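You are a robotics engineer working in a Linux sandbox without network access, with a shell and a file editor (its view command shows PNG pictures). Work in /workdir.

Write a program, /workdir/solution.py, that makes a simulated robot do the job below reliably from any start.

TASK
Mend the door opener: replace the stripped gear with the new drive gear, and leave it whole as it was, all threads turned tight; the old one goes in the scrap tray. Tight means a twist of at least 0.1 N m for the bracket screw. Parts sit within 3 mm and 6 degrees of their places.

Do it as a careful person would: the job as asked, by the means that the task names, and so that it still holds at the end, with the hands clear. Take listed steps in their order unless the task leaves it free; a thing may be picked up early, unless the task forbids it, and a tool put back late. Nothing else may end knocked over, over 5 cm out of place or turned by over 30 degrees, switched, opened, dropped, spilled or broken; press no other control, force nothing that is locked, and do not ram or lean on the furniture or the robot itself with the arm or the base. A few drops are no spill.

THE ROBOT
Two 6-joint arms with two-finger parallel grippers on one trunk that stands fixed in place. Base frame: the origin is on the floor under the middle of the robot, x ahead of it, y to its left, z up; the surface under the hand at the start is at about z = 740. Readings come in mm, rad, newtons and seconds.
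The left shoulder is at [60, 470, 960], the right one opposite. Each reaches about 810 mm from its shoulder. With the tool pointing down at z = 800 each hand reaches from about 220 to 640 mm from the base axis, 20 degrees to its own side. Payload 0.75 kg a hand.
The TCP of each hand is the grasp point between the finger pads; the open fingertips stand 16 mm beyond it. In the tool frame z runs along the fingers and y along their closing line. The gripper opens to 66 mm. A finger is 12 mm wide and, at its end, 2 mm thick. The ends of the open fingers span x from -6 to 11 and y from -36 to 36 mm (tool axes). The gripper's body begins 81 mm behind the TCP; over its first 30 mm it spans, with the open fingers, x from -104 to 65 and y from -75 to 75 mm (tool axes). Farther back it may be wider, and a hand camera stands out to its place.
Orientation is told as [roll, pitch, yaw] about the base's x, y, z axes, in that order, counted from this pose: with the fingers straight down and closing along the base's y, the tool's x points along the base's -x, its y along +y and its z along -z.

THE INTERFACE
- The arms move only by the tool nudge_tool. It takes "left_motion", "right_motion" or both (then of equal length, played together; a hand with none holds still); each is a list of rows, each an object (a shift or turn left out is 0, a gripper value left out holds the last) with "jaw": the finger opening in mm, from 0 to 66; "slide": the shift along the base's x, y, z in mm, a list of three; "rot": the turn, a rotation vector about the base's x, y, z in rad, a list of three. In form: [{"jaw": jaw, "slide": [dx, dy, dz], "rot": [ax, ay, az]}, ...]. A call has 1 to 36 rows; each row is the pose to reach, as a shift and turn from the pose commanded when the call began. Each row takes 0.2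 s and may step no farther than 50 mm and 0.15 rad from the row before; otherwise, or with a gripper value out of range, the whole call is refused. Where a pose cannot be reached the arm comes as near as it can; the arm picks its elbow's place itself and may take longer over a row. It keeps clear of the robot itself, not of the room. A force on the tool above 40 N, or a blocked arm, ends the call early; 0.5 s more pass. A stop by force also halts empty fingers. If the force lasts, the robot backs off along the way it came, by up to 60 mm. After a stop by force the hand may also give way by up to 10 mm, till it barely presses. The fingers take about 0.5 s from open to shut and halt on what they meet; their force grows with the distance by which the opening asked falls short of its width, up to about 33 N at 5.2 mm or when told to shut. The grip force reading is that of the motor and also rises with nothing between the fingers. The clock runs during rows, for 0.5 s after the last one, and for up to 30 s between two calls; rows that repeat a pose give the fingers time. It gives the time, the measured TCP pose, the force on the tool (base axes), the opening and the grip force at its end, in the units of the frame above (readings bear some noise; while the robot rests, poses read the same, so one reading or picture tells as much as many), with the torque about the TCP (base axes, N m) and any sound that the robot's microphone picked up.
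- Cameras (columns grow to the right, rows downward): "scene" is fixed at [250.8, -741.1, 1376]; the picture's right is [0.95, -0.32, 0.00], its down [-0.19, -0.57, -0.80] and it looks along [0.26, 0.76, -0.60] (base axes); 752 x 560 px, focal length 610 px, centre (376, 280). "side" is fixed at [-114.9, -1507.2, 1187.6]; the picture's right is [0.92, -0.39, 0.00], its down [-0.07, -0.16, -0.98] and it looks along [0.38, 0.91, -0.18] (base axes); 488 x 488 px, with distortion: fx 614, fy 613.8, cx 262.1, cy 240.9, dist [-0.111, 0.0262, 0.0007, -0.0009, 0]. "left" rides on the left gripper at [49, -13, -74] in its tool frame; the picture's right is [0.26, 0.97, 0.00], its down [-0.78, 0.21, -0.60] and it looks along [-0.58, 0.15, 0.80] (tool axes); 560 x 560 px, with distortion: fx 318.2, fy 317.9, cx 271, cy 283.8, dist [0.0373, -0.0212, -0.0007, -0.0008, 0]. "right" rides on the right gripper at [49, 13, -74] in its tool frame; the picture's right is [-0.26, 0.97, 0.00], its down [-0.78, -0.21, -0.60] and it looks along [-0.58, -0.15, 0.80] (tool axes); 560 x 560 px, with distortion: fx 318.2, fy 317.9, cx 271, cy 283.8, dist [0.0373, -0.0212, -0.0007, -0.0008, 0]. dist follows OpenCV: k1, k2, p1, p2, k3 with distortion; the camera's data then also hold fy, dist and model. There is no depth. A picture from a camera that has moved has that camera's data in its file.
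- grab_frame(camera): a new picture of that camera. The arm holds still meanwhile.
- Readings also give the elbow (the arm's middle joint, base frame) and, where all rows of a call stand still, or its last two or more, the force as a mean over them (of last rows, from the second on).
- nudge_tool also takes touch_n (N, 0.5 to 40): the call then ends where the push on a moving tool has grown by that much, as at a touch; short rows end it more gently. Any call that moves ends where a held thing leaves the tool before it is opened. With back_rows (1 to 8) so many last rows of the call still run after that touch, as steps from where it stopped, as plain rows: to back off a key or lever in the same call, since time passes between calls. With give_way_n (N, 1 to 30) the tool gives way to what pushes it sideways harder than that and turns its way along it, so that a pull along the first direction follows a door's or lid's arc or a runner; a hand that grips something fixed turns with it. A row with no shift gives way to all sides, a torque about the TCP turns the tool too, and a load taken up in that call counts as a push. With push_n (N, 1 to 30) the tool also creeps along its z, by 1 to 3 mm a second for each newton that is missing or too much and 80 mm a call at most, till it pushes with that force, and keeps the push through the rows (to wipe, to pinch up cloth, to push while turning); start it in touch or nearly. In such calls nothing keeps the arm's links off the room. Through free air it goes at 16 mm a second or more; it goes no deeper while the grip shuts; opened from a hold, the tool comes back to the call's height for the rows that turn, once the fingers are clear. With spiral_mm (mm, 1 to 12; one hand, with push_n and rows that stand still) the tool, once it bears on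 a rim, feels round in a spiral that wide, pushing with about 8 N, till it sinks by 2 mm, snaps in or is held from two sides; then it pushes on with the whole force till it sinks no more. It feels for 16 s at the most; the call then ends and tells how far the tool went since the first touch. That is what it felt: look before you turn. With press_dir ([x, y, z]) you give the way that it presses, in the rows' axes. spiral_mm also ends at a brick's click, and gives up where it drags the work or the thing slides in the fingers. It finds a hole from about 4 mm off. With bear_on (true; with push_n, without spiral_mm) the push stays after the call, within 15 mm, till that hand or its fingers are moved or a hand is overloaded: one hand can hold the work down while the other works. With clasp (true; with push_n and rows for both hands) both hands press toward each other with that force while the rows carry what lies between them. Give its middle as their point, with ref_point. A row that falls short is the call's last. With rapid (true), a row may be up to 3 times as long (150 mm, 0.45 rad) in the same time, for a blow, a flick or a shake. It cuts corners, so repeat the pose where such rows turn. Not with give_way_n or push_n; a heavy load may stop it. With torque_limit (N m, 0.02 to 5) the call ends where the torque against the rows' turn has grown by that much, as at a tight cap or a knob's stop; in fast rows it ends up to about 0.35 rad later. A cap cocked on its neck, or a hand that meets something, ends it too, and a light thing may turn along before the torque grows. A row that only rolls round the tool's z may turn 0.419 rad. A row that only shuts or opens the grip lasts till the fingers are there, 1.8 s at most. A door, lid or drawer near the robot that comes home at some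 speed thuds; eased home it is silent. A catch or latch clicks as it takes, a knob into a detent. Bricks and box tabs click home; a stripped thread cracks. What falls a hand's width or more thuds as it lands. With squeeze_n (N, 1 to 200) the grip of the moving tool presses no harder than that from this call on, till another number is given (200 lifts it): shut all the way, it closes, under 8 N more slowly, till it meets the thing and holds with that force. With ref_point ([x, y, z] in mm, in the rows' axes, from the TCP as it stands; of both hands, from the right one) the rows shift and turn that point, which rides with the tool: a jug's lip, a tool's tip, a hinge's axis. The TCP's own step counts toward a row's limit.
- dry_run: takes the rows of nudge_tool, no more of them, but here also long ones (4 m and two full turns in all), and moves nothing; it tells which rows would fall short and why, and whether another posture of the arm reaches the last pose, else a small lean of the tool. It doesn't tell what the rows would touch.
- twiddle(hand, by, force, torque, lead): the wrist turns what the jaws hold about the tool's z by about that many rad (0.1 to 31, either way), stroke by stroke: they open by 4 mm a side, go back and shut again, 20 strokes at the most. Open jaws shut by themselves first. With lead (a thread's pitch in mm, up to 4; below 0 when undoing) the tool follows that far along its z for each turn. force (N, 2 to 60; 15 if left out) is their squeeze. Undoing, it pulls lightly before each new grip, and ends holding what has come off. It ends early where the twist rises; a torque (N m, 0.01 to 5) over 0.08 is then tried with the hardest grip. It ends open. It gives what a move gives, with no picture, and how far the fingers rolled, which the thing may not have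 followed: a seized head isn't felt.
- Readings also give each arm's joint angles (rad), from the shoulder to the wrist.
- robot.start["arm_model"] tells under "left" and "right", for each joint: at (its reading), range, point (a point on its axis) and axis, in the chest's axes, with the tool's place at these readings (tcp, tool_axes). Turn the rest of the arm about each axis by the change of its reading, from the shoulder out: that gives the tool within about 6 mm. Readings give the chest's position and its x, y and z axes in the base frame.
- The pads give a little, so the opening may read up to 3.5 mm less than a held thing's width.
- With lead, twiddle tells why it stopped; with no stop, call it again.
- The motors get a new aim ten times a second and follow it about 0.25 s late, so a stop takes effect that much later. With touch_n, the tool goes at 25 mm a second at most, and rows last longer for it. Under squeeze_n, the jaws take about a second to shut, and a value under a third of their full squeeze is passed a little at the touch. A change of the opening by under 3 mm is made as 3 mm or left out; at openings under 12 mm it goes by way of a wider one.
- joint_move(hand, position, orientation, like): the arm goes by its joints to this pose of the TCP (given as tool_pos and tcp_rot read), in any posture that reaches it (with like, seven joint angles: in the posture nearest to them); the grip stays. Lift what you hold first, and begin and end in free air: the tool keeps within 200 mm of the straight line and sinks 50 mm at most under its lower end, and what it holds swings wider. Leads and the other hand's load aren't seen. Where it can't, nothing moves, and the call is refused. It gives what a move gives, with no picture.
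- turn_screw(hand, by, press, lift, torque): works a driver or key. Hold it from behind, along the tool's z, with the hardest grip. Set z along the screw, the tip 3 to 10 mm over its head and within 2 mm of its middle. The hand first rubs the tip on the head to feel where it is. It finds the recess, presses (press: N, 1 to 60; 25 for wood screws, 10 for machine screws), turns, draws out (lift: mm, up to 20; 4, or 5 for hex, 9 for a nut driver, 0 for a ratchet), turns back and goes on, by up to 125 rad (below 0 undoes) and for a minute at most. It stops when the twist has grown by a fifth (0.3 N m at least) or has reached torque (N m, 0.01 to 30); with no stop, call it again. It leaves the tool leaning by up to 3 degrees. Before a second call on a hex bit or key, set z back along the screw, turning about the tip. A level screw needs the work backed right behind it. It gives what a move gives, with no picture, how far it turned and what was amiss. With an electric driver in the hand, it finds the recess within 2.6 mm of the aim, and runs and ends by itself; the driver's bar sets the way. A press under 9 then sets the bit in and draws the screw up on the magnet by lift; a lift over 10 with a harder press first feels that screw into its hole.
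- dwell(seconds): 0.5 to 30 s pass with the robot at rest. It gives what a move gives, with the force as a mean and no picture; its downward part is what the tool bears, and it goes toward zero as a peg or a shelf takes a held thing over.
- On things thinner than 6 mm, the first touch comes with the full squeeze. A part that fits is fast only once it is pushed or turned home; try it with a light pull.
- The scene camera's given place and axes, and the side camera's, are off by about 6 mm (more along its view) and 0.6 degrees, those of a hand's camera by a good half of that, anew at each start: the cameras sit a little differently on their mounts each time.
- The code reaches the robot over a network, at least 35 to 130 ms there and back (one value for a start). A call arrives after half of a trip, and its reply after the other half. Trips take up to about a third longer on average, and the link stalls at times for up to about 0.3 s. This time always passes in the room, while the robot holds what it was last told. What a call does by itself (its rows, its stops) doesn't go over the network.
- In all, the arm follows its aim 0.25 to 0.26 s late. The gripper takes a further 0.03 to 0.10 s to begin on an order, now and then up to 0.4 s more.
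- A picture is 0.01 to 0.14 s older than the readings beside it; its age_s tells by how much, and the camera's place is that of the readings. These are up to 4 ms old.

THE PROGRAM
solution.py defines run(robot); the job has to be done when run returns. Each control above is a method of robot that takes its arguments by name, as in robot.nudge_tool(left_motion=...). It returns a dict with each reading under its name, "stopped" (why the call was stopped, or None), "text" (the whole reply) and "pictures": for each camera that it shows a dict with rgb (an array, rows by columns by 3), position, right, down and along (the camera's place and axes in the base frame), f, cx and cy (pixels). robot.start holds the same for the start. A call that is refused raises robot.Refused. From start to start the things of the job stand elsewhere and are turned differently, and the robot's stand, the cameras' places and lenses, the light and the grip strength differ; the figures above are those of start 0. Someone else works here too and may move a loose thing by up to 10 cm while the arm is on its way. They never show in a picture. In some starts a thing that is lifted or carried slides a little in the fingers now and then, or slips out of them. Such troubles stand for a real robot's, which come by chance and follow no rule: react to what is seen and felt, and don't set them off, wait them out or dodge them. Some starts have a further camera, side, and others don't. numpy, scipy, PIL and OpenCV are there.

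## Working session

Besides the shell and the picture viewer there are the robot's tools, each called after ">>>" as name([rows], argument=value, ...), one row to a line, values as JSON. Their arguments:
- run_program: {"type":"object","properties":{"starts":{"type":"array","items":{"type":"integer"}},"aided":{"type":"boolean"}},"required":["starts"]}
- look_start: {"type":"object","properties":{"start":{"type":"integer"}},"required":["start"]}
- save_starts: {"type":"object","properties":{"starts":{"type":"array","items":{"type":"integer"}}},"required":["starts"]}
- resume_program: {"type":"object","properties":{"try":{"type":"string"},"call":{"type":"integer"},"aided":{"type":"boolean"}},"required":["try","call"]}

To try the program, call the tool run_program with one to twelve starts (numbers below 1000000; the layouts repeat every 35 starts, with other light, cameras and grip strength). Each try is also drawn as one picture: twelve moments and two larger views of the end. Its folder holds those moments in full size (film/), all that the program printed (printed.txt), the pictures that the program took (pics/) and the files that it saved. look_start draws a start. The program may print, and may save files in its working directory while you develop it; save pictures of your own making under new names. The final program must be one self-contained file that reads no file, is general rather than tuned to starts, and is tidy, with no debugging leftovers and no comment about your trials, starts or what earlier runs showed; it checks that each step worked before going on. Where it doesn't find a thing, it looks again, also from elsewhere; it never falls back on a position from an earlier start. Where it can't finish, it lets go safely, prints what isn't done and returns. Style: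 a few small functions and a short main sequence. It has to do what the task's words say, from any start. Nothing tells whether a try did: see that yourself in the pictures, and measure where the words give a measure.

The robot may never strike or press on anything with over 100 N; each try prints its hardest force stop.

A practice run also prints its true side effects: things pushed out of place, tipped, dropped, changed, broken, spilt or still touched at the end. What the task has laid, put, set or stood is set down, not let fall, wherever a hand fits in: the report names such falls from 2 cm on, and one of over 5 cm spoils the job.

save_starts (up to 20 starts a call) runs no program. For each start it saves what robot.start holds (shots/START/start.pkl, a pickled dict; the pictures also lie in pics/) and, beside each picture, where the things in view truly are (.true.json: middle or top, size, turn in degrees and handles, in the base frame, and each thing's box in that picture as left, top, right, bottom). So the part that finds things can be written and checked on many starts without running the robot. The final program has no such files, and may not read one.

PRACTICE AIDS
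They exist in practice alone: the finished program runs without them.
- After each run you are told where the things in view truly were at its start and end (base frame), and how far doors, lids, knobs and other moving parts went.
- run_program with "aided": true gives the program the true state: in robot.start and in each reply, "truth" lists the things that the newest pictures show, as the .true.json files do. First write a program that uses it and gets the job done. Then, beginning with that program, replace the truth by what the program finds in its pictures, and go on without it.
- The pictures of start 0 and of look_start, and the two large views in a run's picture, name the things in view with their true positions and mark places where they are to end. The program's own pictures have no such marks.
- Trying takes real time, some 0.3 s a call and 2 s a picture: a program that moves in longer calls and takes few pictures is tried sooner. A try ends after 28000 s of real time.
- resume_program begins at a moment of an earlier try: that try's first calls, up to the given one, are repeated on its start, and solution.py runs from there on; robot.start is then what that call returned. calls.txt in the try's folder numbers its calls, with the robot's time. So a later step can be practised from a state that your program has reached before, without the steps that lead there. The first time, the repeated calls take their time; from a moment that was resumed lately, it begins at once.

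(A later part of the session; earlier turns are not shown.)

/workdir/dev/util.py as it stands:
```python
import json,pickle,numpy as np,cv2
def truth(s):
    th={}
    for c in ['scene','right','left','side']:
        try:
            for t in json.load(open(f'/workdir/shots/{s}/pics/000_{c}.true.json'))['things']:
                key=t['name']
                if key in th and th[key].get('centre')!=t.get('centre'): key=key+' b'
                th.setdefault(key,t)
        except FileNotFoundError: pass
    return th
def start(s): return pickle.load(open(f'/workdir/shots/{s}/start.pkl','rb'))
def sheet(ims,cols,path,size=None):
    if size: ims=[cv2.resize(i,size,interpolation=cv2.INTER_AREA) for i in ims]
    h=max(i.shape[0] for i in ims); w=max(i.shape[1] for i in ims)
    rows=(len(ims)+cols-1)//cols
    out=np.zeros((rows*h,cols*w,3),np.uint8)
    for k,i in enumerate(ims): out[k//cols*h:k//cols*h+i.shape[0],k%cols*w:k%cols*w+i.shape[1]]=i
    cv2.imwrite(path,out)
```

View /workdir/dev/a.png

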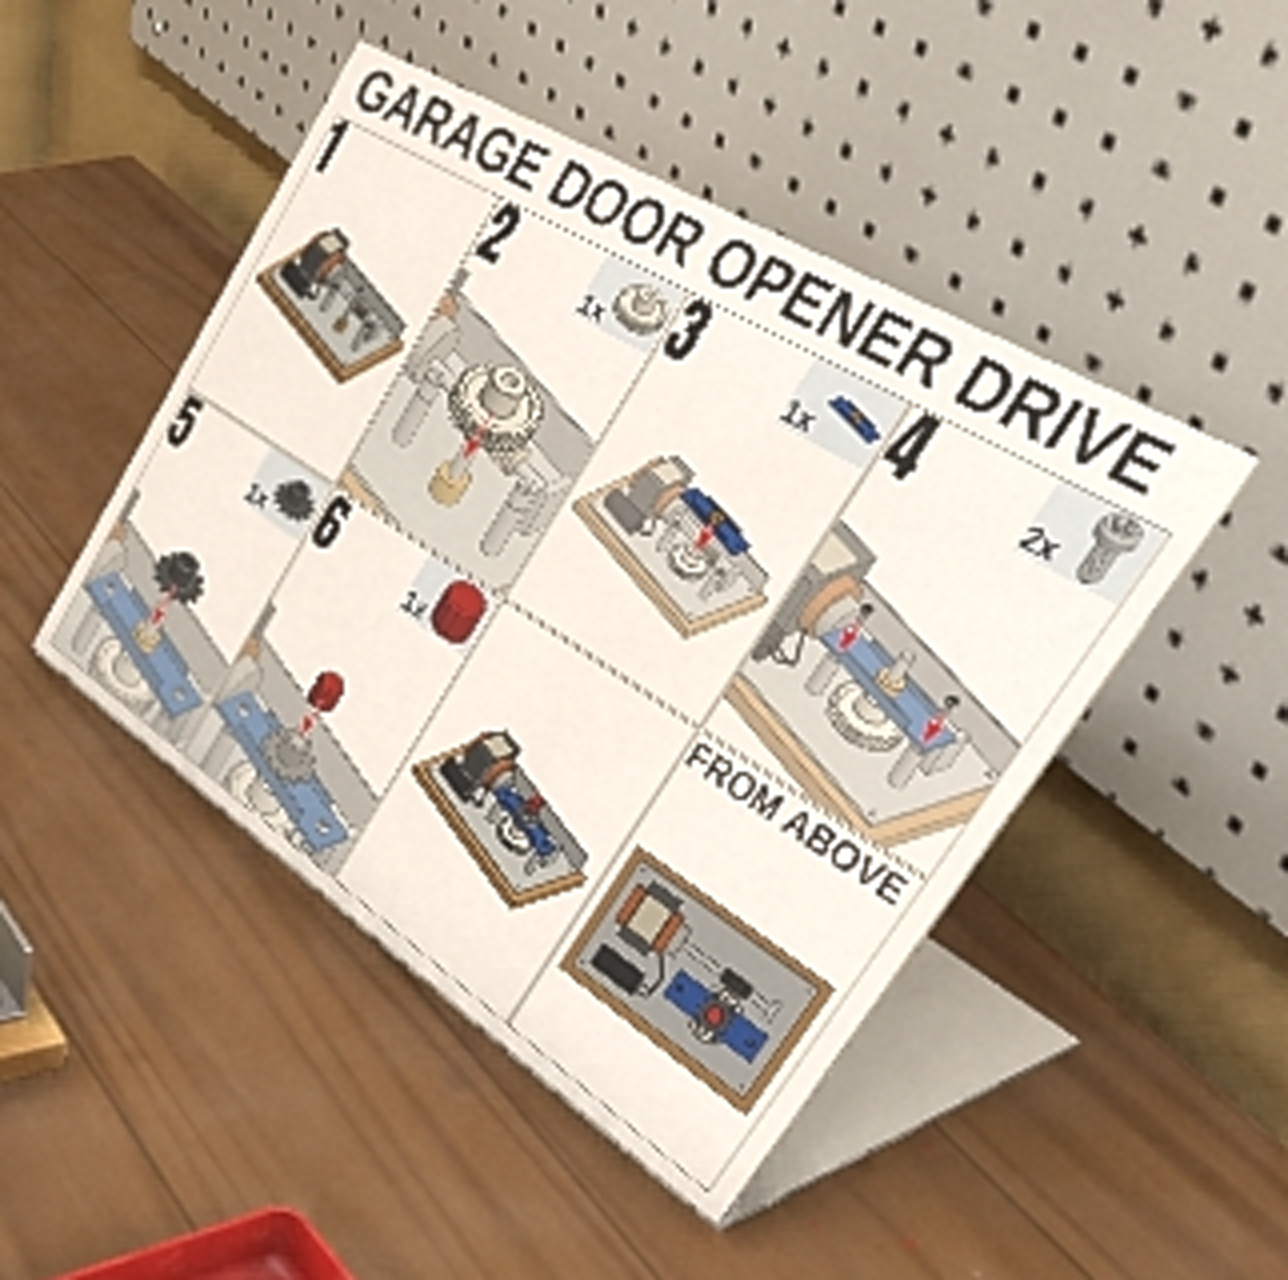

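View /workdir/dev/b.png

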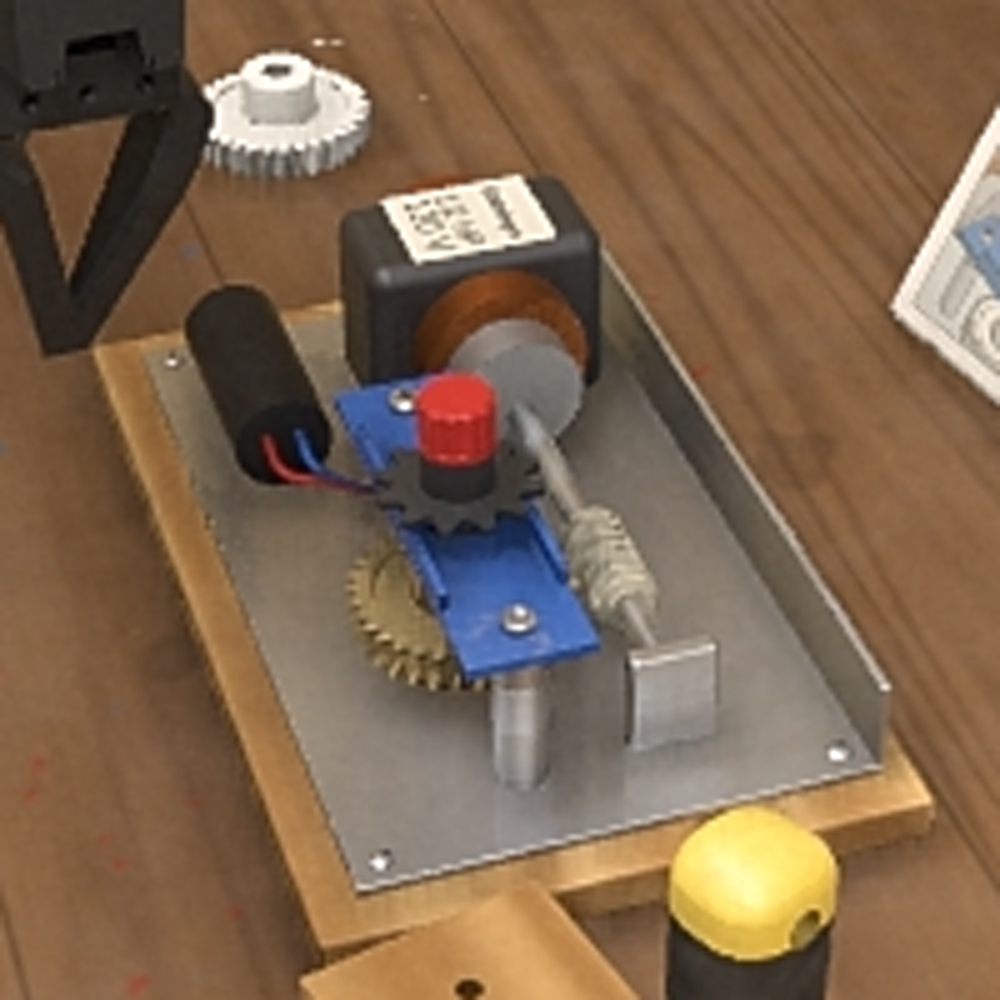

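View /workdir/dev/s1.png

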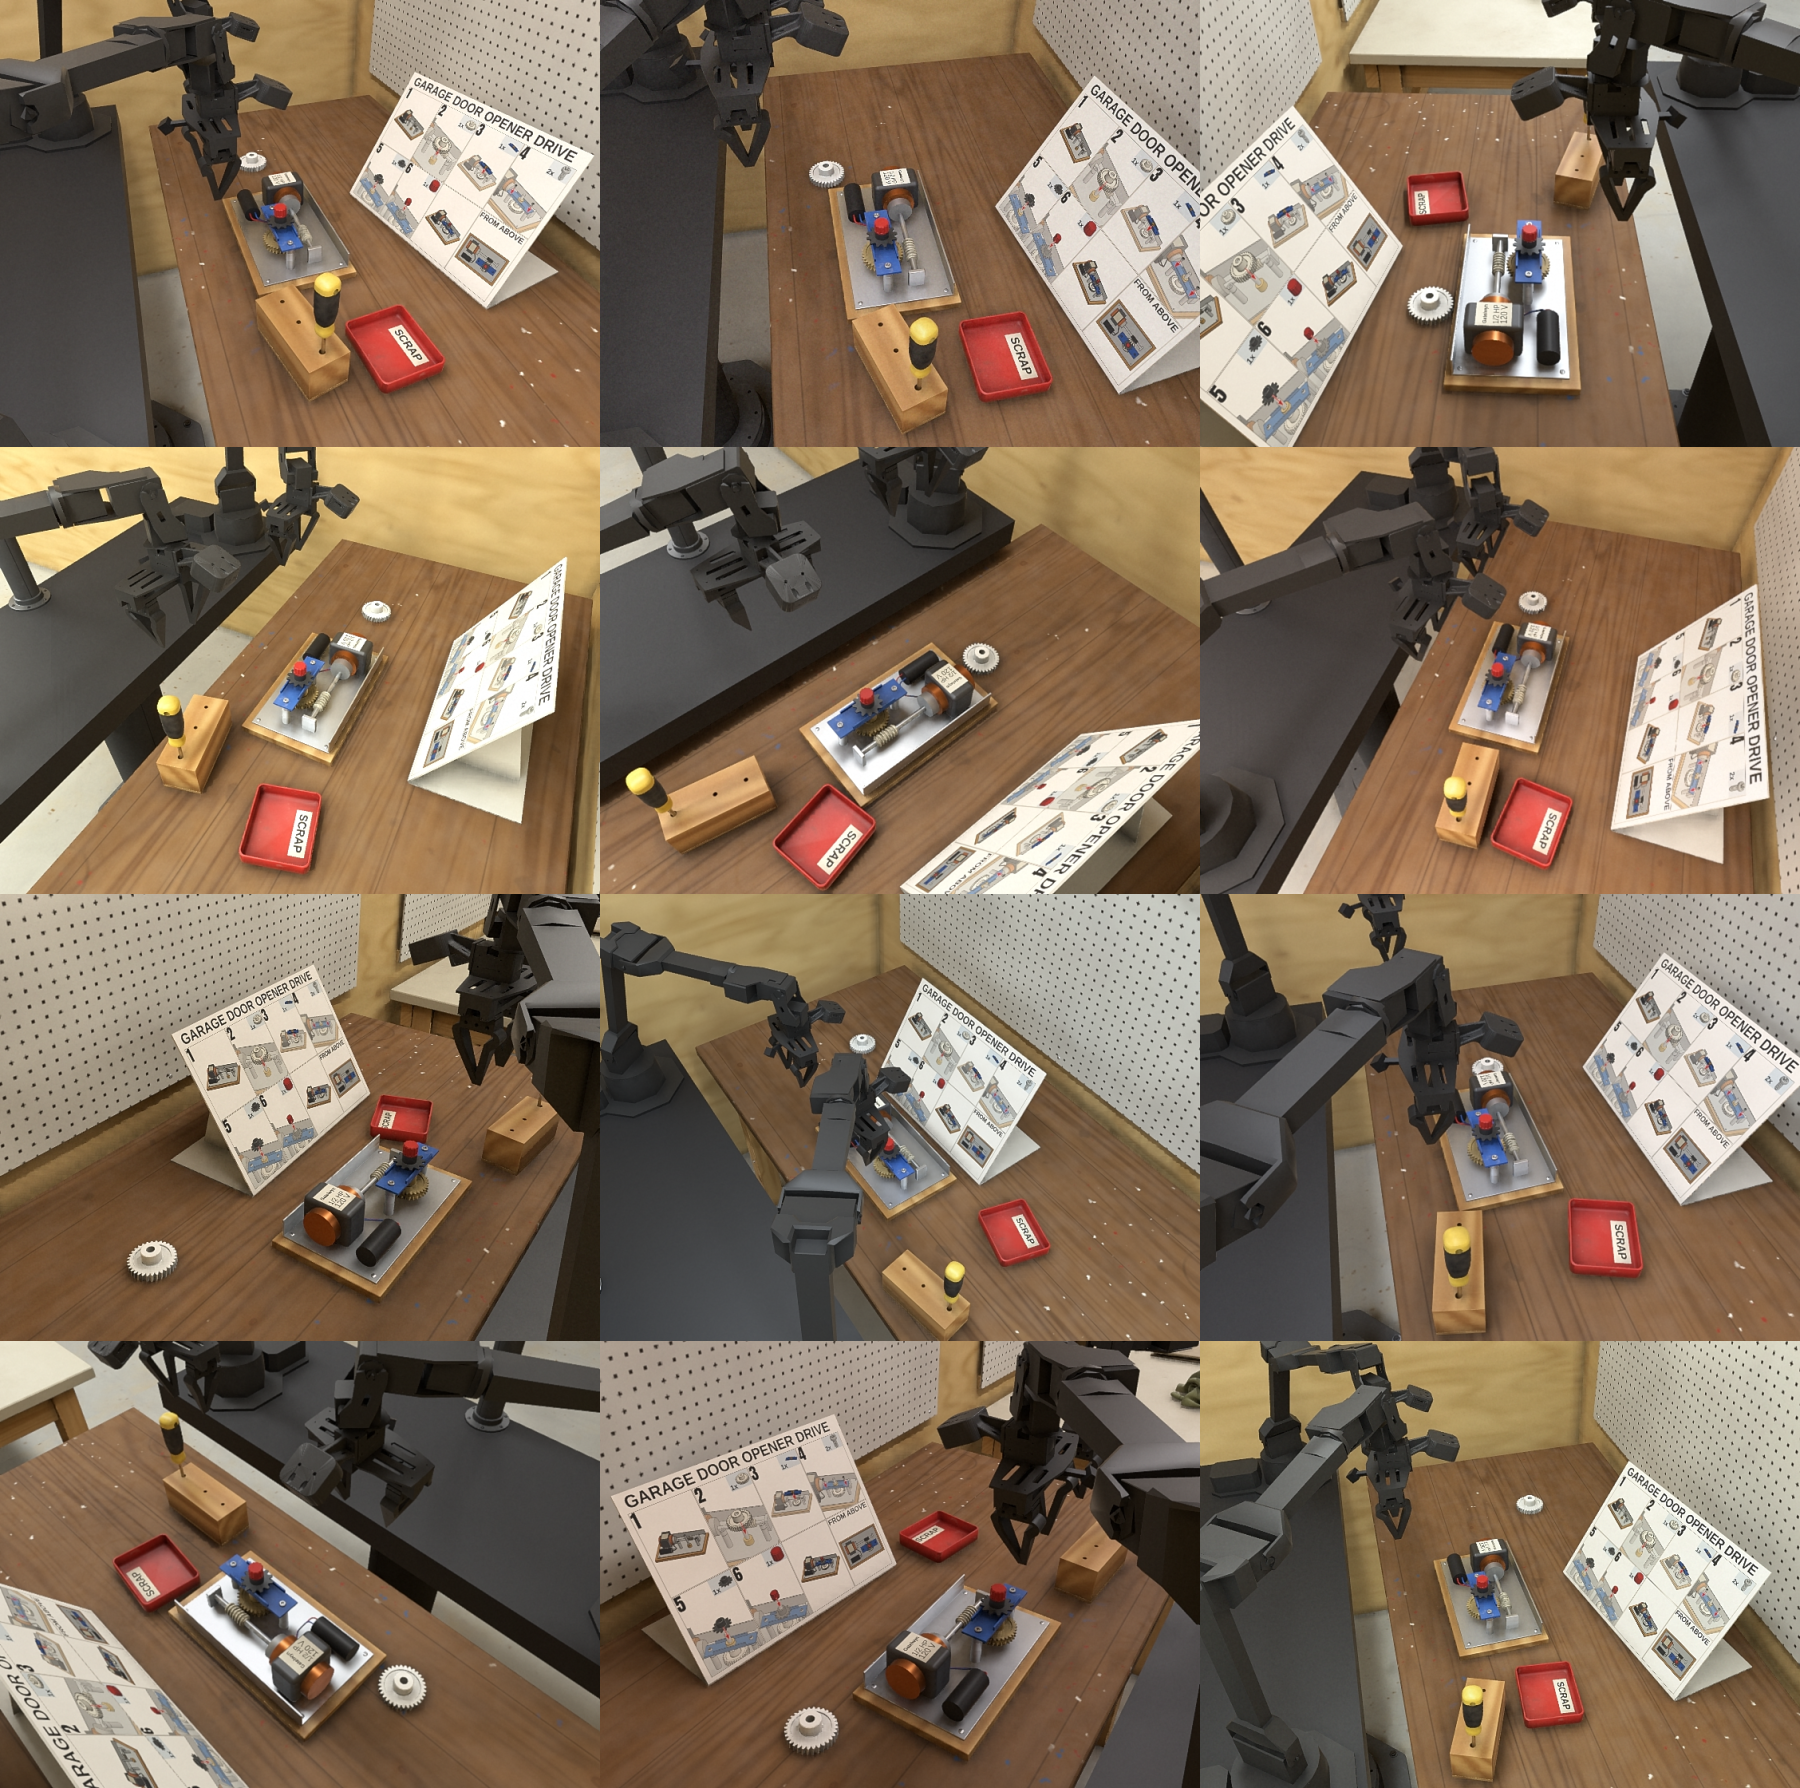

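```bash
cd /workdir/dev; python3 -c "
from util import *
for s in range(35):
    th=truth(s); d=start(s)
    am=d['arm_model']
    L=np.array(am['left']['point'][1]);R=np.array(am['right']['point'][1]); c=np.array(d['chest position'])
    L=L+c;R=R+c
    dist=lambda n:(int(np.hypot(*(np.array(th[n]['centre'])-L)[:2])),int(np.hypot(*(np.array(th[n]['centre'])-R)[:2]))) if n in th else None
    p=np.array(th['shaft cap']['centre'])
    dd=lambda q:(int(np.hypot(*(q-L)[:2])),int(np.hypot(*(q-R)[:2])))
    print(s,L.round(),R.round(),'shaft',dd(p),'scrL',dd(p+[0,58,0]),'scrR',dd(p-[0,58,0]),'new',dist('new drive gear'),'drv',dist('cross screwdriver'),'tray',dist('scrap tray'))
"; cat /workdir/shots/1/pics/000_scene.true.json
```

```text
0 [ 60. 470. 960.] [  60. -470.  960.] shaft (642, 580) scrL (597, 624) scrR (689, 538) new (447, 899) drv (887, 386) tray (930, 508)
1 [ 60. 470. 960.] [  60. -470.  960.] shaft (682, 544) scrL (635, 586) scrR (730, 505) new (430, 722) drv (924, 411) tray None
2 [ 60. 470. 960.] [  60. -470.  960.] shaft (565, 658) scrL (525, 705) scrR (609, 612) new (643, 804) drv (804, 327) tray (837, 652)
3 [ 60. 470. 960.] [  60. -470.  960.] shaft (565, 657) scrL (525, 705) scrR (609, 612) new (421, 992) drv (718, 406) tray (822, 557)
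4 [ 60. 470. 960.] [  60. -470.  960.] shaft (502, 604) scrL (456, 655) scrR (550, 553) new (338, 852) drv (797, 314) tray (712, 538)
5 [ 60. 470. 960.] [  60. -470.  960.] shaft (612, 548) scrL (565, 594) scrR (661, 504) new (392, 815) drv (883, 388) tray (889, 513)
6 [ 60. 470. 960.] [  60. -470.  960.] shaft (571, 588) scrL (526, 636) scrR (619, 542) new (586, 1007) drv (824, 277) tray (815, 531)
7 [ 60. 470. 960.] [  60. -470.  960.] shaft (641, 580) scrL (596, 624) scrR (688, 539) new (587, 1030) drv (920, 292) tray (945, 535)
8 [ 60. 470. 960.] [  60. -470.  960.] shaft (565, 658) scrL (525, 705) scrR (609, 612) new (483, 935) drv (751, 370) tray (821, 614)
9 [ 60. 470. 960.] [  60. -470.  960.] shaft (612, 548) scrL (565, 594) scrR (662, 503) new (380, 752) drv (853, 286) tray (812, 481)
10 [ 60. 470. 960.] [  60. -470.  960.] shaft (571, 588) scrL (526, 636) scrR (619, 541) new (491, 901) drv (850, 306) tray (892, 628)
11 [ 60. 470. 960.] [  60. -470.  960.] shaft (682, 544) scrL (635, 586) scrR (730, 505) new (633, 982) drv (961, 293) tray None
12 [ 60. 470. 960.] [  60. -470.  960.] shaft (502, 604) scrL (456, 655) scrR (550, 553) new (512, 823) drv (809, 334) tray (748, 547)
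13 [ 60. 470. 960.] [  60. -470.  960.] shaft (502, 604) scrL (455, 655) scrR (550, 554) new (527, 894) drv (783, 343) tray (750, 522)
14 [ 60. 470. 960.] [  60. -470.  960.] shaft (565, 657) scrL (525, 705) scrR (609, 612) new (673, 840) drv (825, 314) tray None
15 [ 60. 470. 960.] [  60. -470.  960.] shaft (532, 629) scrL (489, 679) scrR (578, 581) new (430, 889) drv (859, 376) tray (801, 551)
16 [ 60. 470. 960.] [  60. -470.  960.] shaft (572, 588) scrL (526, 636) scrR (619, 541) new (452, 835) drv (818, 314) tray (764, 464)
17 [ 60. 470. 960.] [  60. -470.  960.] shaft (532, 629) scrL (489, 679) scrR (578, 581) new (373, 970) drv (847, 336) tray (789, 588)
18 [ 60. 470. 960.] [  60. -470.  960.] shaft (571, 588) scrL (526, 636) scrR (619, 542) new (434, 836) drv (864, 289) tray (886, 566)
19 [ 60. 470. 960.] [  60. -470.  960.] shaft (566, 658) scrL (525, 705) scrR (609, 612) new (612, 853) drv (786, 463) tray (792, 630)
20 [ 60. 470. 960.] [  60. -470.  960.] shaft (642, 580) scrL (596, 624) scrR (689, 538) new (563, 928) drv (848, 329) tray (864, 479)
21 [ 60. 470. 960.] [  60. -470.  960.] shaft (572, 588) scrL (526, 636) scrR (619, 541) new (491, 956) drv (888, 273) tray (822, 530)
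22 [ 60. 470. 960.] [  60. -470.  960.] shaft (723, 510) scrL (675, 550) scrR (773, 475) new (515, 778) drv (1023, 325) tray None
23 [ 60. 470. 960.] [  60. -470.  960.] shaft (586, 518) scrL (536, 567) scrR (637, 471) new (548, 762) drv (817, 313) tray (872, 473)
24 [ 60. 470. 960.] [  60. -470.  960.] shaft (613, 548) scrL (565, 594) scrR (662, 503) new (477, 799) drv (830, 332) tray (858, 466)
25 [ 60. 470. 960.] [  60. -470.  960.] shaft (630, 478) scrL (579, 525) scrR (682, 433) new (538, 754) drv (882, 264) tray (924, 455)
26 [ 60. 470. 960.] [  60. -470.  960.] shaft (602, 618) scrL (559, 664) scrR (648, 574) new (554, 925) drv (900, 353) tray (838, 589)
27 [ 60. 470. 960.] [  60. -470.  960.] shaft (586, 518) scrL (536, 567) scrR (637, 471) new (669, 641) drv (893, 274) tray (832, 487)
28 [ 60. 470. 960.] [  60. -470.  960.] shaft (641, 580) scrL (596, 624) scrR (688, 539) new (466, 911) drv (961, 367) tray None
29 [ 60. 470. 960.] [  60. -470.  960.] shaft (572, 588) scrL (526, 636) scrR (619, 541) new (645, 990) drv (803, 298) tray (811, 478)
30 [ 60. 470. 960.] [  60. -470.  960.] shaft (612, 548) scrL (565, 594) scrR (661, 503) new (578, 807) drv (908, 335) tray None
31 [ 60. 470. 960.] [  60. -470.  960.] shaft (572, 588) scrL (526, 636) scrR (619, 541) new (478, 969) drv (838, 296) tray (806, 431)
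32 [ 60. 470. 960.] [  60. -470.  960.] shaft (565, 658) scrL (525, 705) scrR (609, 612) new (625, 849) drv (761, 372) tray (873, 692)
33 [ 60. 470. 960.] [  60. -470.  960.] shaft (565, 658) scrL (525, 705) scrR (609, 612) new (624, 1007) drv (775, 401) tray (768, 570)
34 [ 60. 470. 960.] [  60. -470.  960.] shaft (565, 658) scrL (525, 705) scrR (609, 612) new (471, 932) drv (847, 365) tray (858, 583)
{"time_s": 0.0, "things": [{"name": "new drive gear", "centre": [377.0, 179.0, 755.0], "size": [71.0, 71.0, 30.0], "yaw": -69.0, "tilt": 0, "foot_top_z": [740.0, 770.0], "box": [262, 202, 306, 236]}, {"name": "bearing bracket", "centre": [450.0, -90.0, 818.0], "size": [144.0, 40.0, 13.0], "yaw": -90.0, "tilt": 0, "foot_top_z": [812.0, 825.0], "box": [331, 263, 378, 346]}, {"name": "chain sprocket", "centre": [450.0, -90.0, 833.0], "size": [50.0, 50.0, 17.0], "yaw": -90.0, "tilt": 0, "foot_top_z": [825.0, 842.0], "box": [334, 284, 373, 311]}, {"name": "bracket screw", "centre": [450.0, -32.0, 811.0], "size": [11.0, 11.0, 18.0], "yaw": -90.0, "tilt": 0, "foot_top_z": [802.0, 820.0], "box": [343, 267, 351, 274]}, {"name": "bracket screw", "centre": [450.0, -148.0, 811.0], "size": [11.0, 11.0, 18.0], "yaw": -90.0, "tilt": 0, "foot_top_z": [802.0, 820.0], "box": [357, 329, 365, 337]}, {"name": "shaft cap", "centre": [450.0, -90.0, 851.0], "size": [24.0, 23.0, 17.0], "yaw": -90.0, "tilt": 0, "foot_top_z": [842.0, 859.0], "box": [344, 273, 362, 294]}, {"name": "stripped gear", "centre": [450.0, -90.0, 789.0], "size": [71.0, 71.0, 30.0], "yaw": -90.0, "tilt": 0, "foot_top_z": [774.0, 804.0], "box": [328, 301, 380, 340]}, {"name": "scrap tray inside", "top": [601.0, -303.0, 744.0], "size": [100.0, 120.0], "yaw": 0.0}, {"name": "cross screwdriver", "centre": [458.0, -364.0, 848.0],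 "size": [204.0, 34.0, 31.0], "yaw": -91.0, "tilt": 86, "foot_top_z": [745.0, 951.0], "handles": [[458.0, -360.0, 905.0]], "box": [387, 397, 424, 489]}, {"name": "screw block", "centre": [437.0, -304.0, 775.0], "size": [162.0, 70.0, 70.0], "yaw": -73.0, "tilt": 0, "foot_top_z": [740.0, 810.0], "box": [316, 380, 436, 544]}]}
```

View /workdir/dev/s2.png

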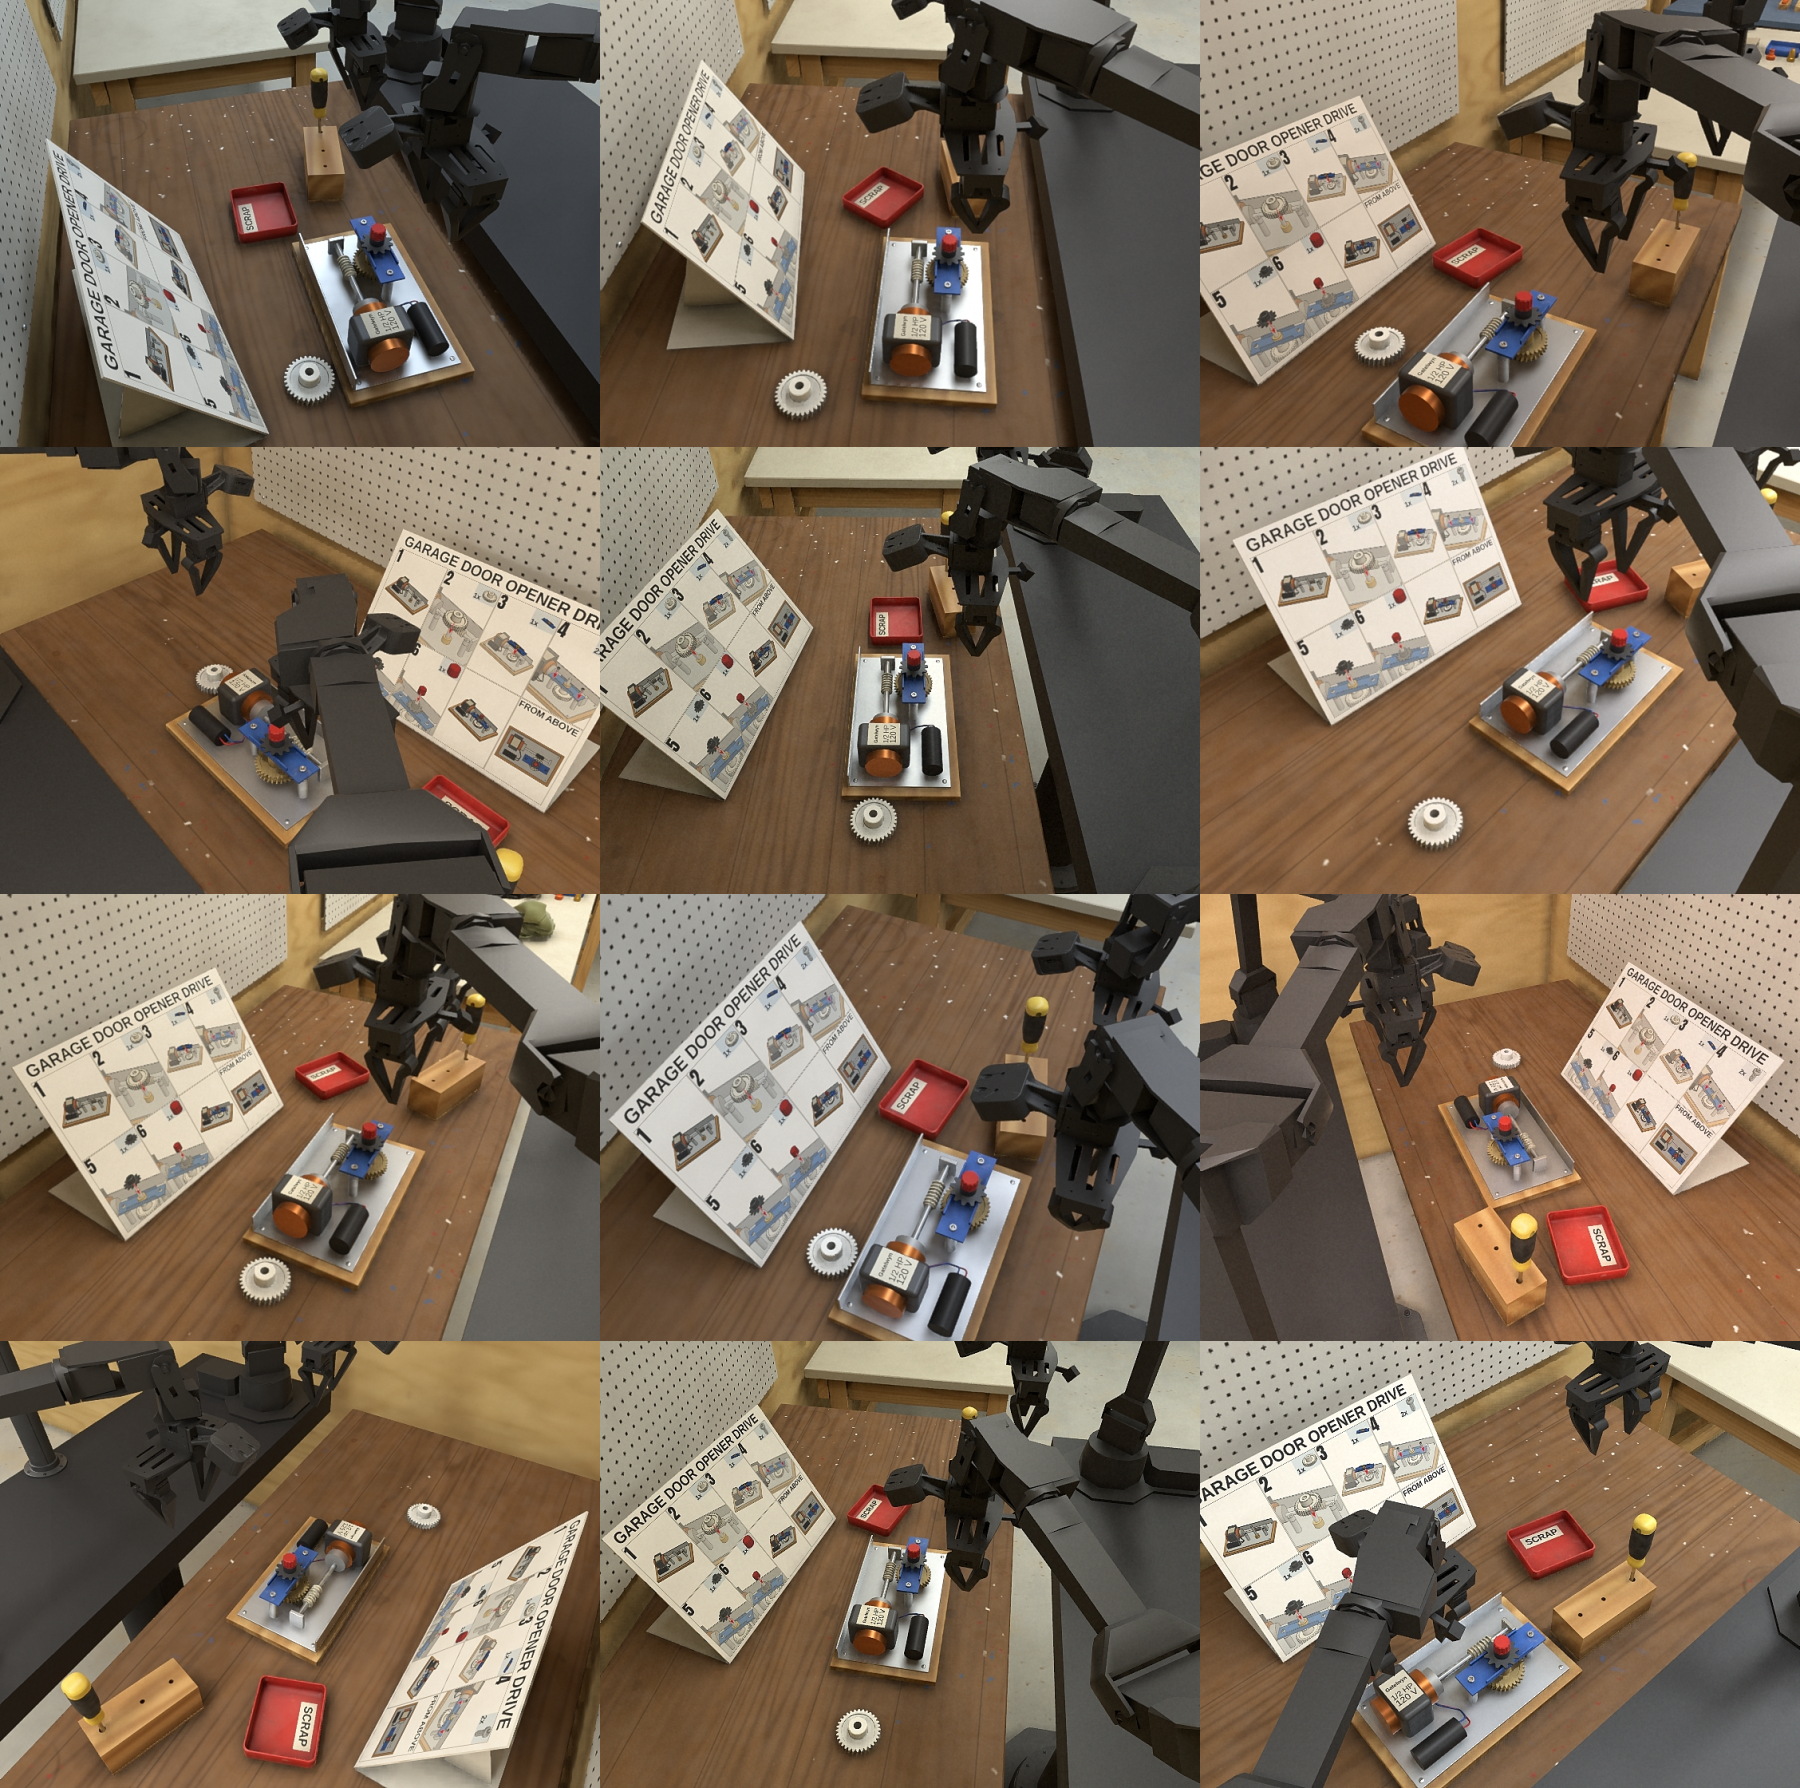

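```bash
cd /workdir/dev; cat > xlib.py <<'E'
import pickle, time
import numpy as np, cv2
from scipy.spatial.transform import Rotation as Rot
np.set_printoptions(precision=2, suppress=True, linewidth=200)
R0 = np.diag([-1., 1., -1.])
def rpy2R(r): return Rot.from_euler('xyz', r).as_matrix() @ R0
def rv(R): return Rot.from_matrix(R).as_rotvec()
def ex(v): return Rot.from_rotvec(v).as_matrix()
class X:
    def __init__(s, robot):
        s.r = robot; s.last = robot.start; s.log = []; s.n = 0
        s.rec('start', {}, robot.start)
    def rec(s, name, kw, res):
        if 'left_tool_pos' in res: s.last = res
        s.log.append((name, kw, res))
        return res
    def call(s, name, **kw):
        return s.rec(name, kw, getattr(s.r, name)(**kw))
    def pose(s, h): return np.array(s.last[h+'_tool_pos']), rpy2R(s.last[h+'_tcp_rot'])
    def show(s, h, tag=''):
        l = s.last
        print(tag, 't', l['clock'], 'p', l[h+'_tool_pos'], 'r', l[h+'_tcp_rot'], 'F', l[h+'_ft_force'], 'M', l[h+'_moment'], 'gap', l[h+'_finger_gap'], 'gf', l[h+'_gripper_force'], 'stop', l['stopped'])
    def rel(s, h, d=(0,0,0), w=(0,0,0), jaw=None, step=30, hold=1, **kw):
        d = np.array(d, float); w = np.array(w, float)
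        n = int(max(1, np.ceil(np.linalg.norm(d)/step), np.ceil(np.linalg.norm(w)/0.12)))
        rows = [dict(slide=(d*k/n).tolist(), rot=(w*k/n).tolist()) for k in list(range(1, n+1))+[n]*hold]
        if jaw is not None:
            for r in rows: r['jaw'] = jaw
        return s.call('nudge_tool', **{h+'_motion': rows}, **kw)
    def go(s, h, p, R=None, it=1, **kw):
        for _ in range(it):
            p0, Rc = s.pose(h)
            s.rel(h, np.array(p)-p0, rv(R@Rc.T) if R is not None else (0,0,0), **kw)
    def pic(s, cam):
        r = s.call('grab_frame', camera=cam)
        return r['pictures'][cam]
    def save(s):
        pickle.dump(s.log, open('log.pkl', 'wb'))
def thing(res, name):
    return [t for t in res['truth'] if t['name'] == name]
def run(robot):
    x = X(robot)
    try: main(x)
    finally: x.save()
E
cat > e1.py <<'E'
def main(x):
    print(x.r.start.keys()); print(x.r.start['truth']); print([a for a in dir(x.r) if not a.startswith('_')])
    c = np.array([400., -40, 851])
    x.go('left', [250, 300, 1050], rpy2R([0,0,0]))
    print(x.last['text']); print(x.last.keys())
    x.go('right', c+[0,0,120], rpy2R([0,0,0])); x.show('right')
    p = x.pic('right'); print(x.last['text']); print(x.log[-1][2].keys()); print(x.log[-1][2]['text'])
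    x.pic('scene'); x.pic('side')
    for z, yaw in ((60,0),(30,0),(30,0.8),(30,1.57),(30,2.4),(30,-0.8),(30,-1.57)):
        x.go('right', c+[0,0,z], rpy2R([0,0,yaw])); x.show('right')
        x.go('right', c+[0,0,z], rpy2R([0,0,yaw])); x.show('right')
        x.pic('right')
    x.go('right', c+[0,0,40], rpy2R([0,0,0]))
    for j in (40, 25, 12, 0):
        x.rel('right', jaw=j, hold=3); x.show('right'); x.pic('right')
    x.pic('scene')
    print(x.call('dry_run', right_motion=[dict(slide=[50,100,0])])['text'])
E
cat xlib.py e1.py > ../solution.py
```

```text
(no output)
```

>>> run_program(starts=[5], aided=true)

```text
start 5: the program ran to its end; ended at 34 s after 37 calls; force stops 0; side effects: none; picture: runs/003_start5/film.png
truly, at the start (base frame, mm): new drive gear middle [399.0, 272.0, 755.0], turned -113.0 degrees; bearing bracket middle [400.0, -40.0, 818.0], turned -90.0 degrees; chain sprocket middle [400.0, -40.0, 833.0], turned -90.0 degrees; bracket screw middle [400.0, 18.0, 811.0], turned -90.0 degrees; bracket screw middle [400.0, -98.0, 811.0], turned -90.0 degrees; shaft cap middle [400.0, -40.0, 851.0], turned -90.0 degrees; stripped gear middle [400.0, -40.0, 789.0], turned -90.0 degrees; scrap tray inside top [538.0, -281.0, 744.0], turned -7.0 degrees; cross screwdriver middle [424.0, -335.0, 848.0], turned -105.0 degrees; screw block middle [418.0, -272.0, 775.0], turned -87.0 degrees; scrap tray middle [538.0, -281.0, 754.0], turned -97.0 degrees
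truly, at the end (base frame, mm): new drive gear middle [399.0, 272.0, 755.0], turned -113.0 degrees; bearing bracket middle [400.0, -40.0, 818.0], turned -90.0 degrees; chain sprocket middle [400.0, -40.0, 833.0], turned -90.0 degrees; bracket screw middle [400.0, 18.0, 811.0], turned -90.0 degrees; bracket screw middle [400.0, -98.0, 811.0], turned -90.0 degrees; shaft cap middle [400.0, -40.0, 851.0], turned -90.0 degrees; stripped gear middle [400.0, -40.0, 789.0], turned -90.0 degrees; scrap tray inside top [538.0, -281.0, 744.0], turned -7.0 degrees; screw block middle [418.0, -272.0, 775.0], turned -87.0 degrees; cross screwdriver middle [424.0, -335.0, 848.0], turned -105.0 degrees; scrap tray middle [538.0, -281.0, 754.0], turned -97.0 degrees; leaflet middle [774.0, -42.0, 873.0], turned -91.0 degrees
.0, 0.0], [0.0, 0.0, 1.0]]
dict_keys(['stopped', 'text', 'taken', 'truth', 'pictures'])
taken
 t 6.0 p [396.1, -40.3, 905.4] r [-0.005, 0.007, -0.005] F [5.3, 5.9, 1.1] M [-0.1, 0.16, 0.01] gap 66.0 gf 0.1 stop None
 t 7.0 p [399.2, -38.1, 915.9] r [0.002, -0.005, 0.004] F [-4.8, -7.4, -1.5] M [0.09, 0.05, -0.01] gap 66.0 gf 0.0 stop None
 t 8.4 p [401.8, -40.4, 884.7] r [0.005, -0.009, -0.004] F [0.0, 1.1, 2.9] M [-0.17, 0.09, -0.03] gap 66.0 gf 0.0 stop None
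 t 9.4 p [400.4, -40.6, 879.2] r [0.0, 0.002, -0.004] F [-4.7, -5.2, 1.4] M [-0.04, -0.05, 0.03] gap 66.0 gf 0.1 stop None
 t 11.8 p [399.1, -40.0, 878.0] r [0.009, 0.013, 0.801] F [-4.6, -5.0, -0.6] M [0.14, -0.03, -0.02] gap 66.0 gf 0.0 stop None
 t 12.8 p [400.2, -40.3, 879.3] r [0.002, 0.01, 0.804] F [5.0, 3.3, 0.3] M [-0.17, 0.11, 0.01] gap 66.0 gf 0.0 stop None
 t 15.1 p [400.3, -38.3, 882.2] r [0.014, -0.005, 1.571] F [-4.7, -7.2, -0.4] M [0.1, -0.16, 0.0] gap 66.0 gf 0.1 stop None
 t 16.1 p [400.6, -41.2, 873.7] r [0.009, 0.005, 1.572] F [5.2, 6.8, -0.4] M [-0.12, 0.13, -0.03] gap 66.0 gf 0.0 stop None
 t 18.4 p [397.9, -41.0, 877.0] r [0.019, -0.019, 2.398] F [1.1, 0.9, -3.3] M [0.1, -0.17, -0.05] gap 66.0 gf 0.0 stop None
 t 19.6 p [400.8, -40.9, 879.3] r [0.009, -0.009, 2.4] F [4.4, 5.9, -2.4] M [-0.13, 0.19, 0.01] gap 66.0 gf 0.0 stop None
 t 23.1 p [401.8, -36.8, 897.0] r [-0.047, -0.03, -2.346] F [-3.2, -4.4, -0.3] M [-0.07, 0.12, 0.0] gap 66.0 gf 0.1 stop None
 t 23.9 p [402.2, -36.3, 896.8] r [-0.047, -0.028, -2.346] F [2.7, 3.9, 2.9] M [-0.14, 0.19, 0.04] gap 66.0 gf 0.0 stop None
 t 24.9 p [401.6, -36.2, 896.1] r [-0.047, -0.028, -2.342] F [-1.0, -2.2, 0.2] M [0.04, 0.02, -0.05] gap 66.0 gf 0.0 stop None
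 t 25.7 p [400.0, -34.7, 897.1] r [-0.038, -0.03, -2.335] F [-0.7, -1.5, 1.4] M [-0.03, 0.09, -0.03] gap 66.0 gf 0.0 stop None
 t 28.2 p [400.0, -34.8, 895.6] r [-0.039, -0.03, -2.332] F [2.6, 2.9, 2.3] M [-0.1, 0.15, 0.02] gap 40.0 gf 0.0 stop None
 t 29.9 p [400.0, -34.5, 895.9] r [-0.037, -0.03, -2.334] F [-6.9, -8.5, 0.1] M [0.2, -0.07, 0.04] gap 25.0 gf 0.0 stop None
 t 31.7 p [399.9, -34.7, 895.3] r [-0.036, -0.031, -2.333] F [4.4, 3.7, 1.9] M [-0.13, 0.19, 0.01] gap 12.0 gf 0.1 stop None
 t 33.4 p [399.9, -34.4, 895.6] r [-0.035, -0.03, -2.334] F [-6.4, -7.9, -1.0] M [0.17, -0.04, 0.02] gap 0.0 gf 20.6 stop None
right hand would fall short: row 1 (row 1: joint 6 at its end (1 is at the shoulder); short by 79.0 mm and 0.0 rad; no clear posture reaches the last pose from here)
```

```bash
cd /workdir; ls runs/003_start5 runs/003_start5/*/; cut -c1-700 runs/003_start5/printed.txt | head -50; cat runs/003_start5/calls.txt | head -20 | cut -c1-200
```

```text
runs/003_start5:
calls.txt
film
film.png
log.pkl
pics
printed.txt
solution.py

runs/003_start5/film/:
00_0s.png
01_5s.png
02_5s.png
03_12s.png
04_18s.png
05_18s.png
06_24s.png
07_24s.png
08_30s.png
09_34s.png
10_34s.png
11_34s.png

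runs/003_start5/pics/:
000_left.json
000_left.png
000_right.json
000_right.png
000_scene.json
000_scene.png
000_side.json
000_side.png
003_right.json
003_right.png
004_scene.json
004_scene.png
005_side.json
005_side.png
008_right.json
008_right.png
011_right.json
011_right.png
015_right.json
015_right.png
018_right.json
018_right.png
022_right.json
022_right.png
026_right.json
026_right.png
029_right.json
029_right.png
032_right.json
032_right.png
035_right.json
035_right.png
037_right.json
037_right.png
039_right.json
039_right.png
040_scene.json
040_scene.png
dict_keys(['stopped', 'text', 'clock', 'left_tool_pos', 'left_tcp_rot', 'left_ft_force', 'left_moment', 'left_finger_gap', 'left_gripper_force', 'left_joint angles', 'left_elbow', 'right_tool_pos', 'right_tcp_rot', 'right_ft_force', 'right_moment', 'right_finger_gap', 'right_gripper_force', 'right_joint angles', 'right_elbow', 'chest position', 'chest axes', 'truth', 'pictures', 'arm_model'])
[{'name': 'new drive gear', 'centre': [399.0, 272.0, 755.0], 'size': [71.0, 71.0, 30.0], 'yaw': -113.0, 'tilt': 0, 'foot_top_z': [740.0, 770.0]}, {'name': 'bearing bracket', 'centre': [400.0, -40.0, 818.0], 'size': [144.0, 40.0, 13.0], 'yaw': -90.0, 'tilt': 0, 'foot_top_z': [812.0, 825.0]}, {'name': 'chain sprocket', 'centre': [400.0, -40.0, 833.0], 'size': [50.0, 50.0, 17.0], 'yaw': -90.0, 'tilt': 0, 'foot_top_z': [825.0, 842.0]}, {'name': 'bracket screw', 'centre': [400.0, 18.0, 811.0], 'size': [11.0, 11.0, 18.0], 'yaw': -90.0, 'tilt': 0, 'foot_top_z': [802.0, 820.0]}, {'name': 'bracket screw', 'centre': [400.0, -98.0, 811.0], 'size': [11.0, 11.0, 18.0], 'yaw': -90.0, 'tilt': 0, 'foot_top_
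['Refused', 'start']
clock: 2.4
left_tool_pos: [251.5, 299.3, 1054.7]
left_tcp_rot: [-0.008, -0.003, 0.002]
left_ft_force: [4.1, -4.7, 2.1]
left_moment: [-0.13, -0.16, 0.01]
left_finger_gap: 66.0
left_gripper_force: 0.0
left_joint angles: [0.724, -0.342, 0.0, 1.941, 0.005, 1.536, 0.724]
left_elbow: [26.0, 500.0, 1263.2]
right_tool_pos: [322.5, -143.8, 1035.3]
right_tcp_rot: [-0.011, 0.007, 0.004]
right_ft_force: [-0.2, -0.9, 0.5]
right_moment: [-0.02, 0.07, -0.01]
right_finger_gap: 66.0
right_gripper_force: 0.1
right_joint angles: [0.894, 0.213, 0.0, 1.375, 0.0, 1.567, 0.89]
right_elbow: [135.9, -375.0, 1241.0]
left joints allow a turn about the tool's z of: [3.665, -2.269]
chest position: [0.1, -0.2, 960.1]
chest axes: [[1.0, 0.0, 0.0], [0.0, 1.0, 0.0], [0.0, 0.0, 1.0]]
dict_keys(['stopped', 'text', 'clock', 'left_tool_pos', 'left_tcp_rot', 'left_ft_force', 'left_moment', 'left_finger_gap', 'left_gripper_force', 'left_joint angles', 'left_elbow', 'right_tool_pos', 'right_tcp_rot', 'right_ft_force', 'right_moment', 'right_finger_gap', 'right_gripper_force', 'right_joint angles', 'right_elbow', "left joints allow a turn about the tool's z of", 'chest position', 'chest axes', 'truth', 'pictures'])
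 t 4.4 p [400.5, -42.9, 969.8] r [0.003, 0.0, 0.004] F [-7.2, -10.0, -4.2] M [0.1, -0.14, -0.01] gap 66.0 gf 0.0 stop None
clock: 4.4
left_tool_pos: [251.3, 299.5, 1054.5]
left_tcp_rot: [-0.008, -0.002, 0.002]
left_ft_force: [3.1, -3.2, 1.7]
left_moment: [-0.08, -0.17, 0.02]
left_finger_gap: 66.0
left_gripper_force: 0.0
left_joint angles: [0.724, -0.344, 0.0, 1.943, 0.005, 1.538, 0.724]
left_elbow: [26.0, 500.0, 1263.2]
right_tool_pos: [400.5, -42.9, 969.8]
right_tcp_rot: [0.003, 0.0, 0.004]
right_ft_force: [-7.2, -10.0, -4.2]
right_moment: [0.1, -0.14, -0.01]
right_finger_gap: 66.0
right_gripper_force: 0.0
right_joint angles: [0.897, 0.745, 0.0, 0.728, 0.003, 1.667, 0.894]
right_elbow: [213.9, -277.2, 1140.1]
right joints allow a turn about the tool's z of: [2.094, -3.84]
chest position: [0.1, -0.2, 960.1]
chest axes: [[1.0, 0.0, 0.0], [0.0, 1.0, 0.0], [0.0, 0.0, 1.0]]
dict_keys(['stopped', 'text', 'taken', 'truth', 'pictures'])
taken
 t 6.0 p [396.1, -40.3, 905.4] r [-0.005, 0.007, -0.005] F [5.3, 5.9, 1.1] M [-0.1, 0.16, 0.01] gap 66.0 gf 0.1 stop None
 t 7.0 p [399.2, -38.1, 915.9] r [0.002, -0.005, 0.004] F [-4.8, -7.4, -1.5] M [0.09, 0.05, -0.01] gap 66.0 gf 0.0 stop None
 t 8.4 p [401.8, -40.4, 884.7] r [0.005, -0.009, -0.004] F [0.0, 1.1, 2.9] M [-0.17, 0.09, -0.03] gap 66.0 gf 0.0 stop None
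1 2.4 s nudge_tool
2 4.4 s nudge_tool
3 4.5 s grab_frame
4 4.7 s grab_frame
5 4.8 s grab_frame
6 6.0 s nudge_tool
7 7.0 s nudge_tool
8 7.2 s grab_frame
9 8.4 s nudge_tool
10 9.4 s nudge_tool
11 9.5 s grab_frame
12 11.8 s nudge_tool
13 12.8 s nudge_tool
14 12.9 s grab_frame
15 15.1 s nudge_tool
16 16.1 s nudge_tool
17 16.2 s grab_frame
18 18.4 s nudge_tool
19 19.6 s nudge_tool
20 19.7 s grab_frame
```

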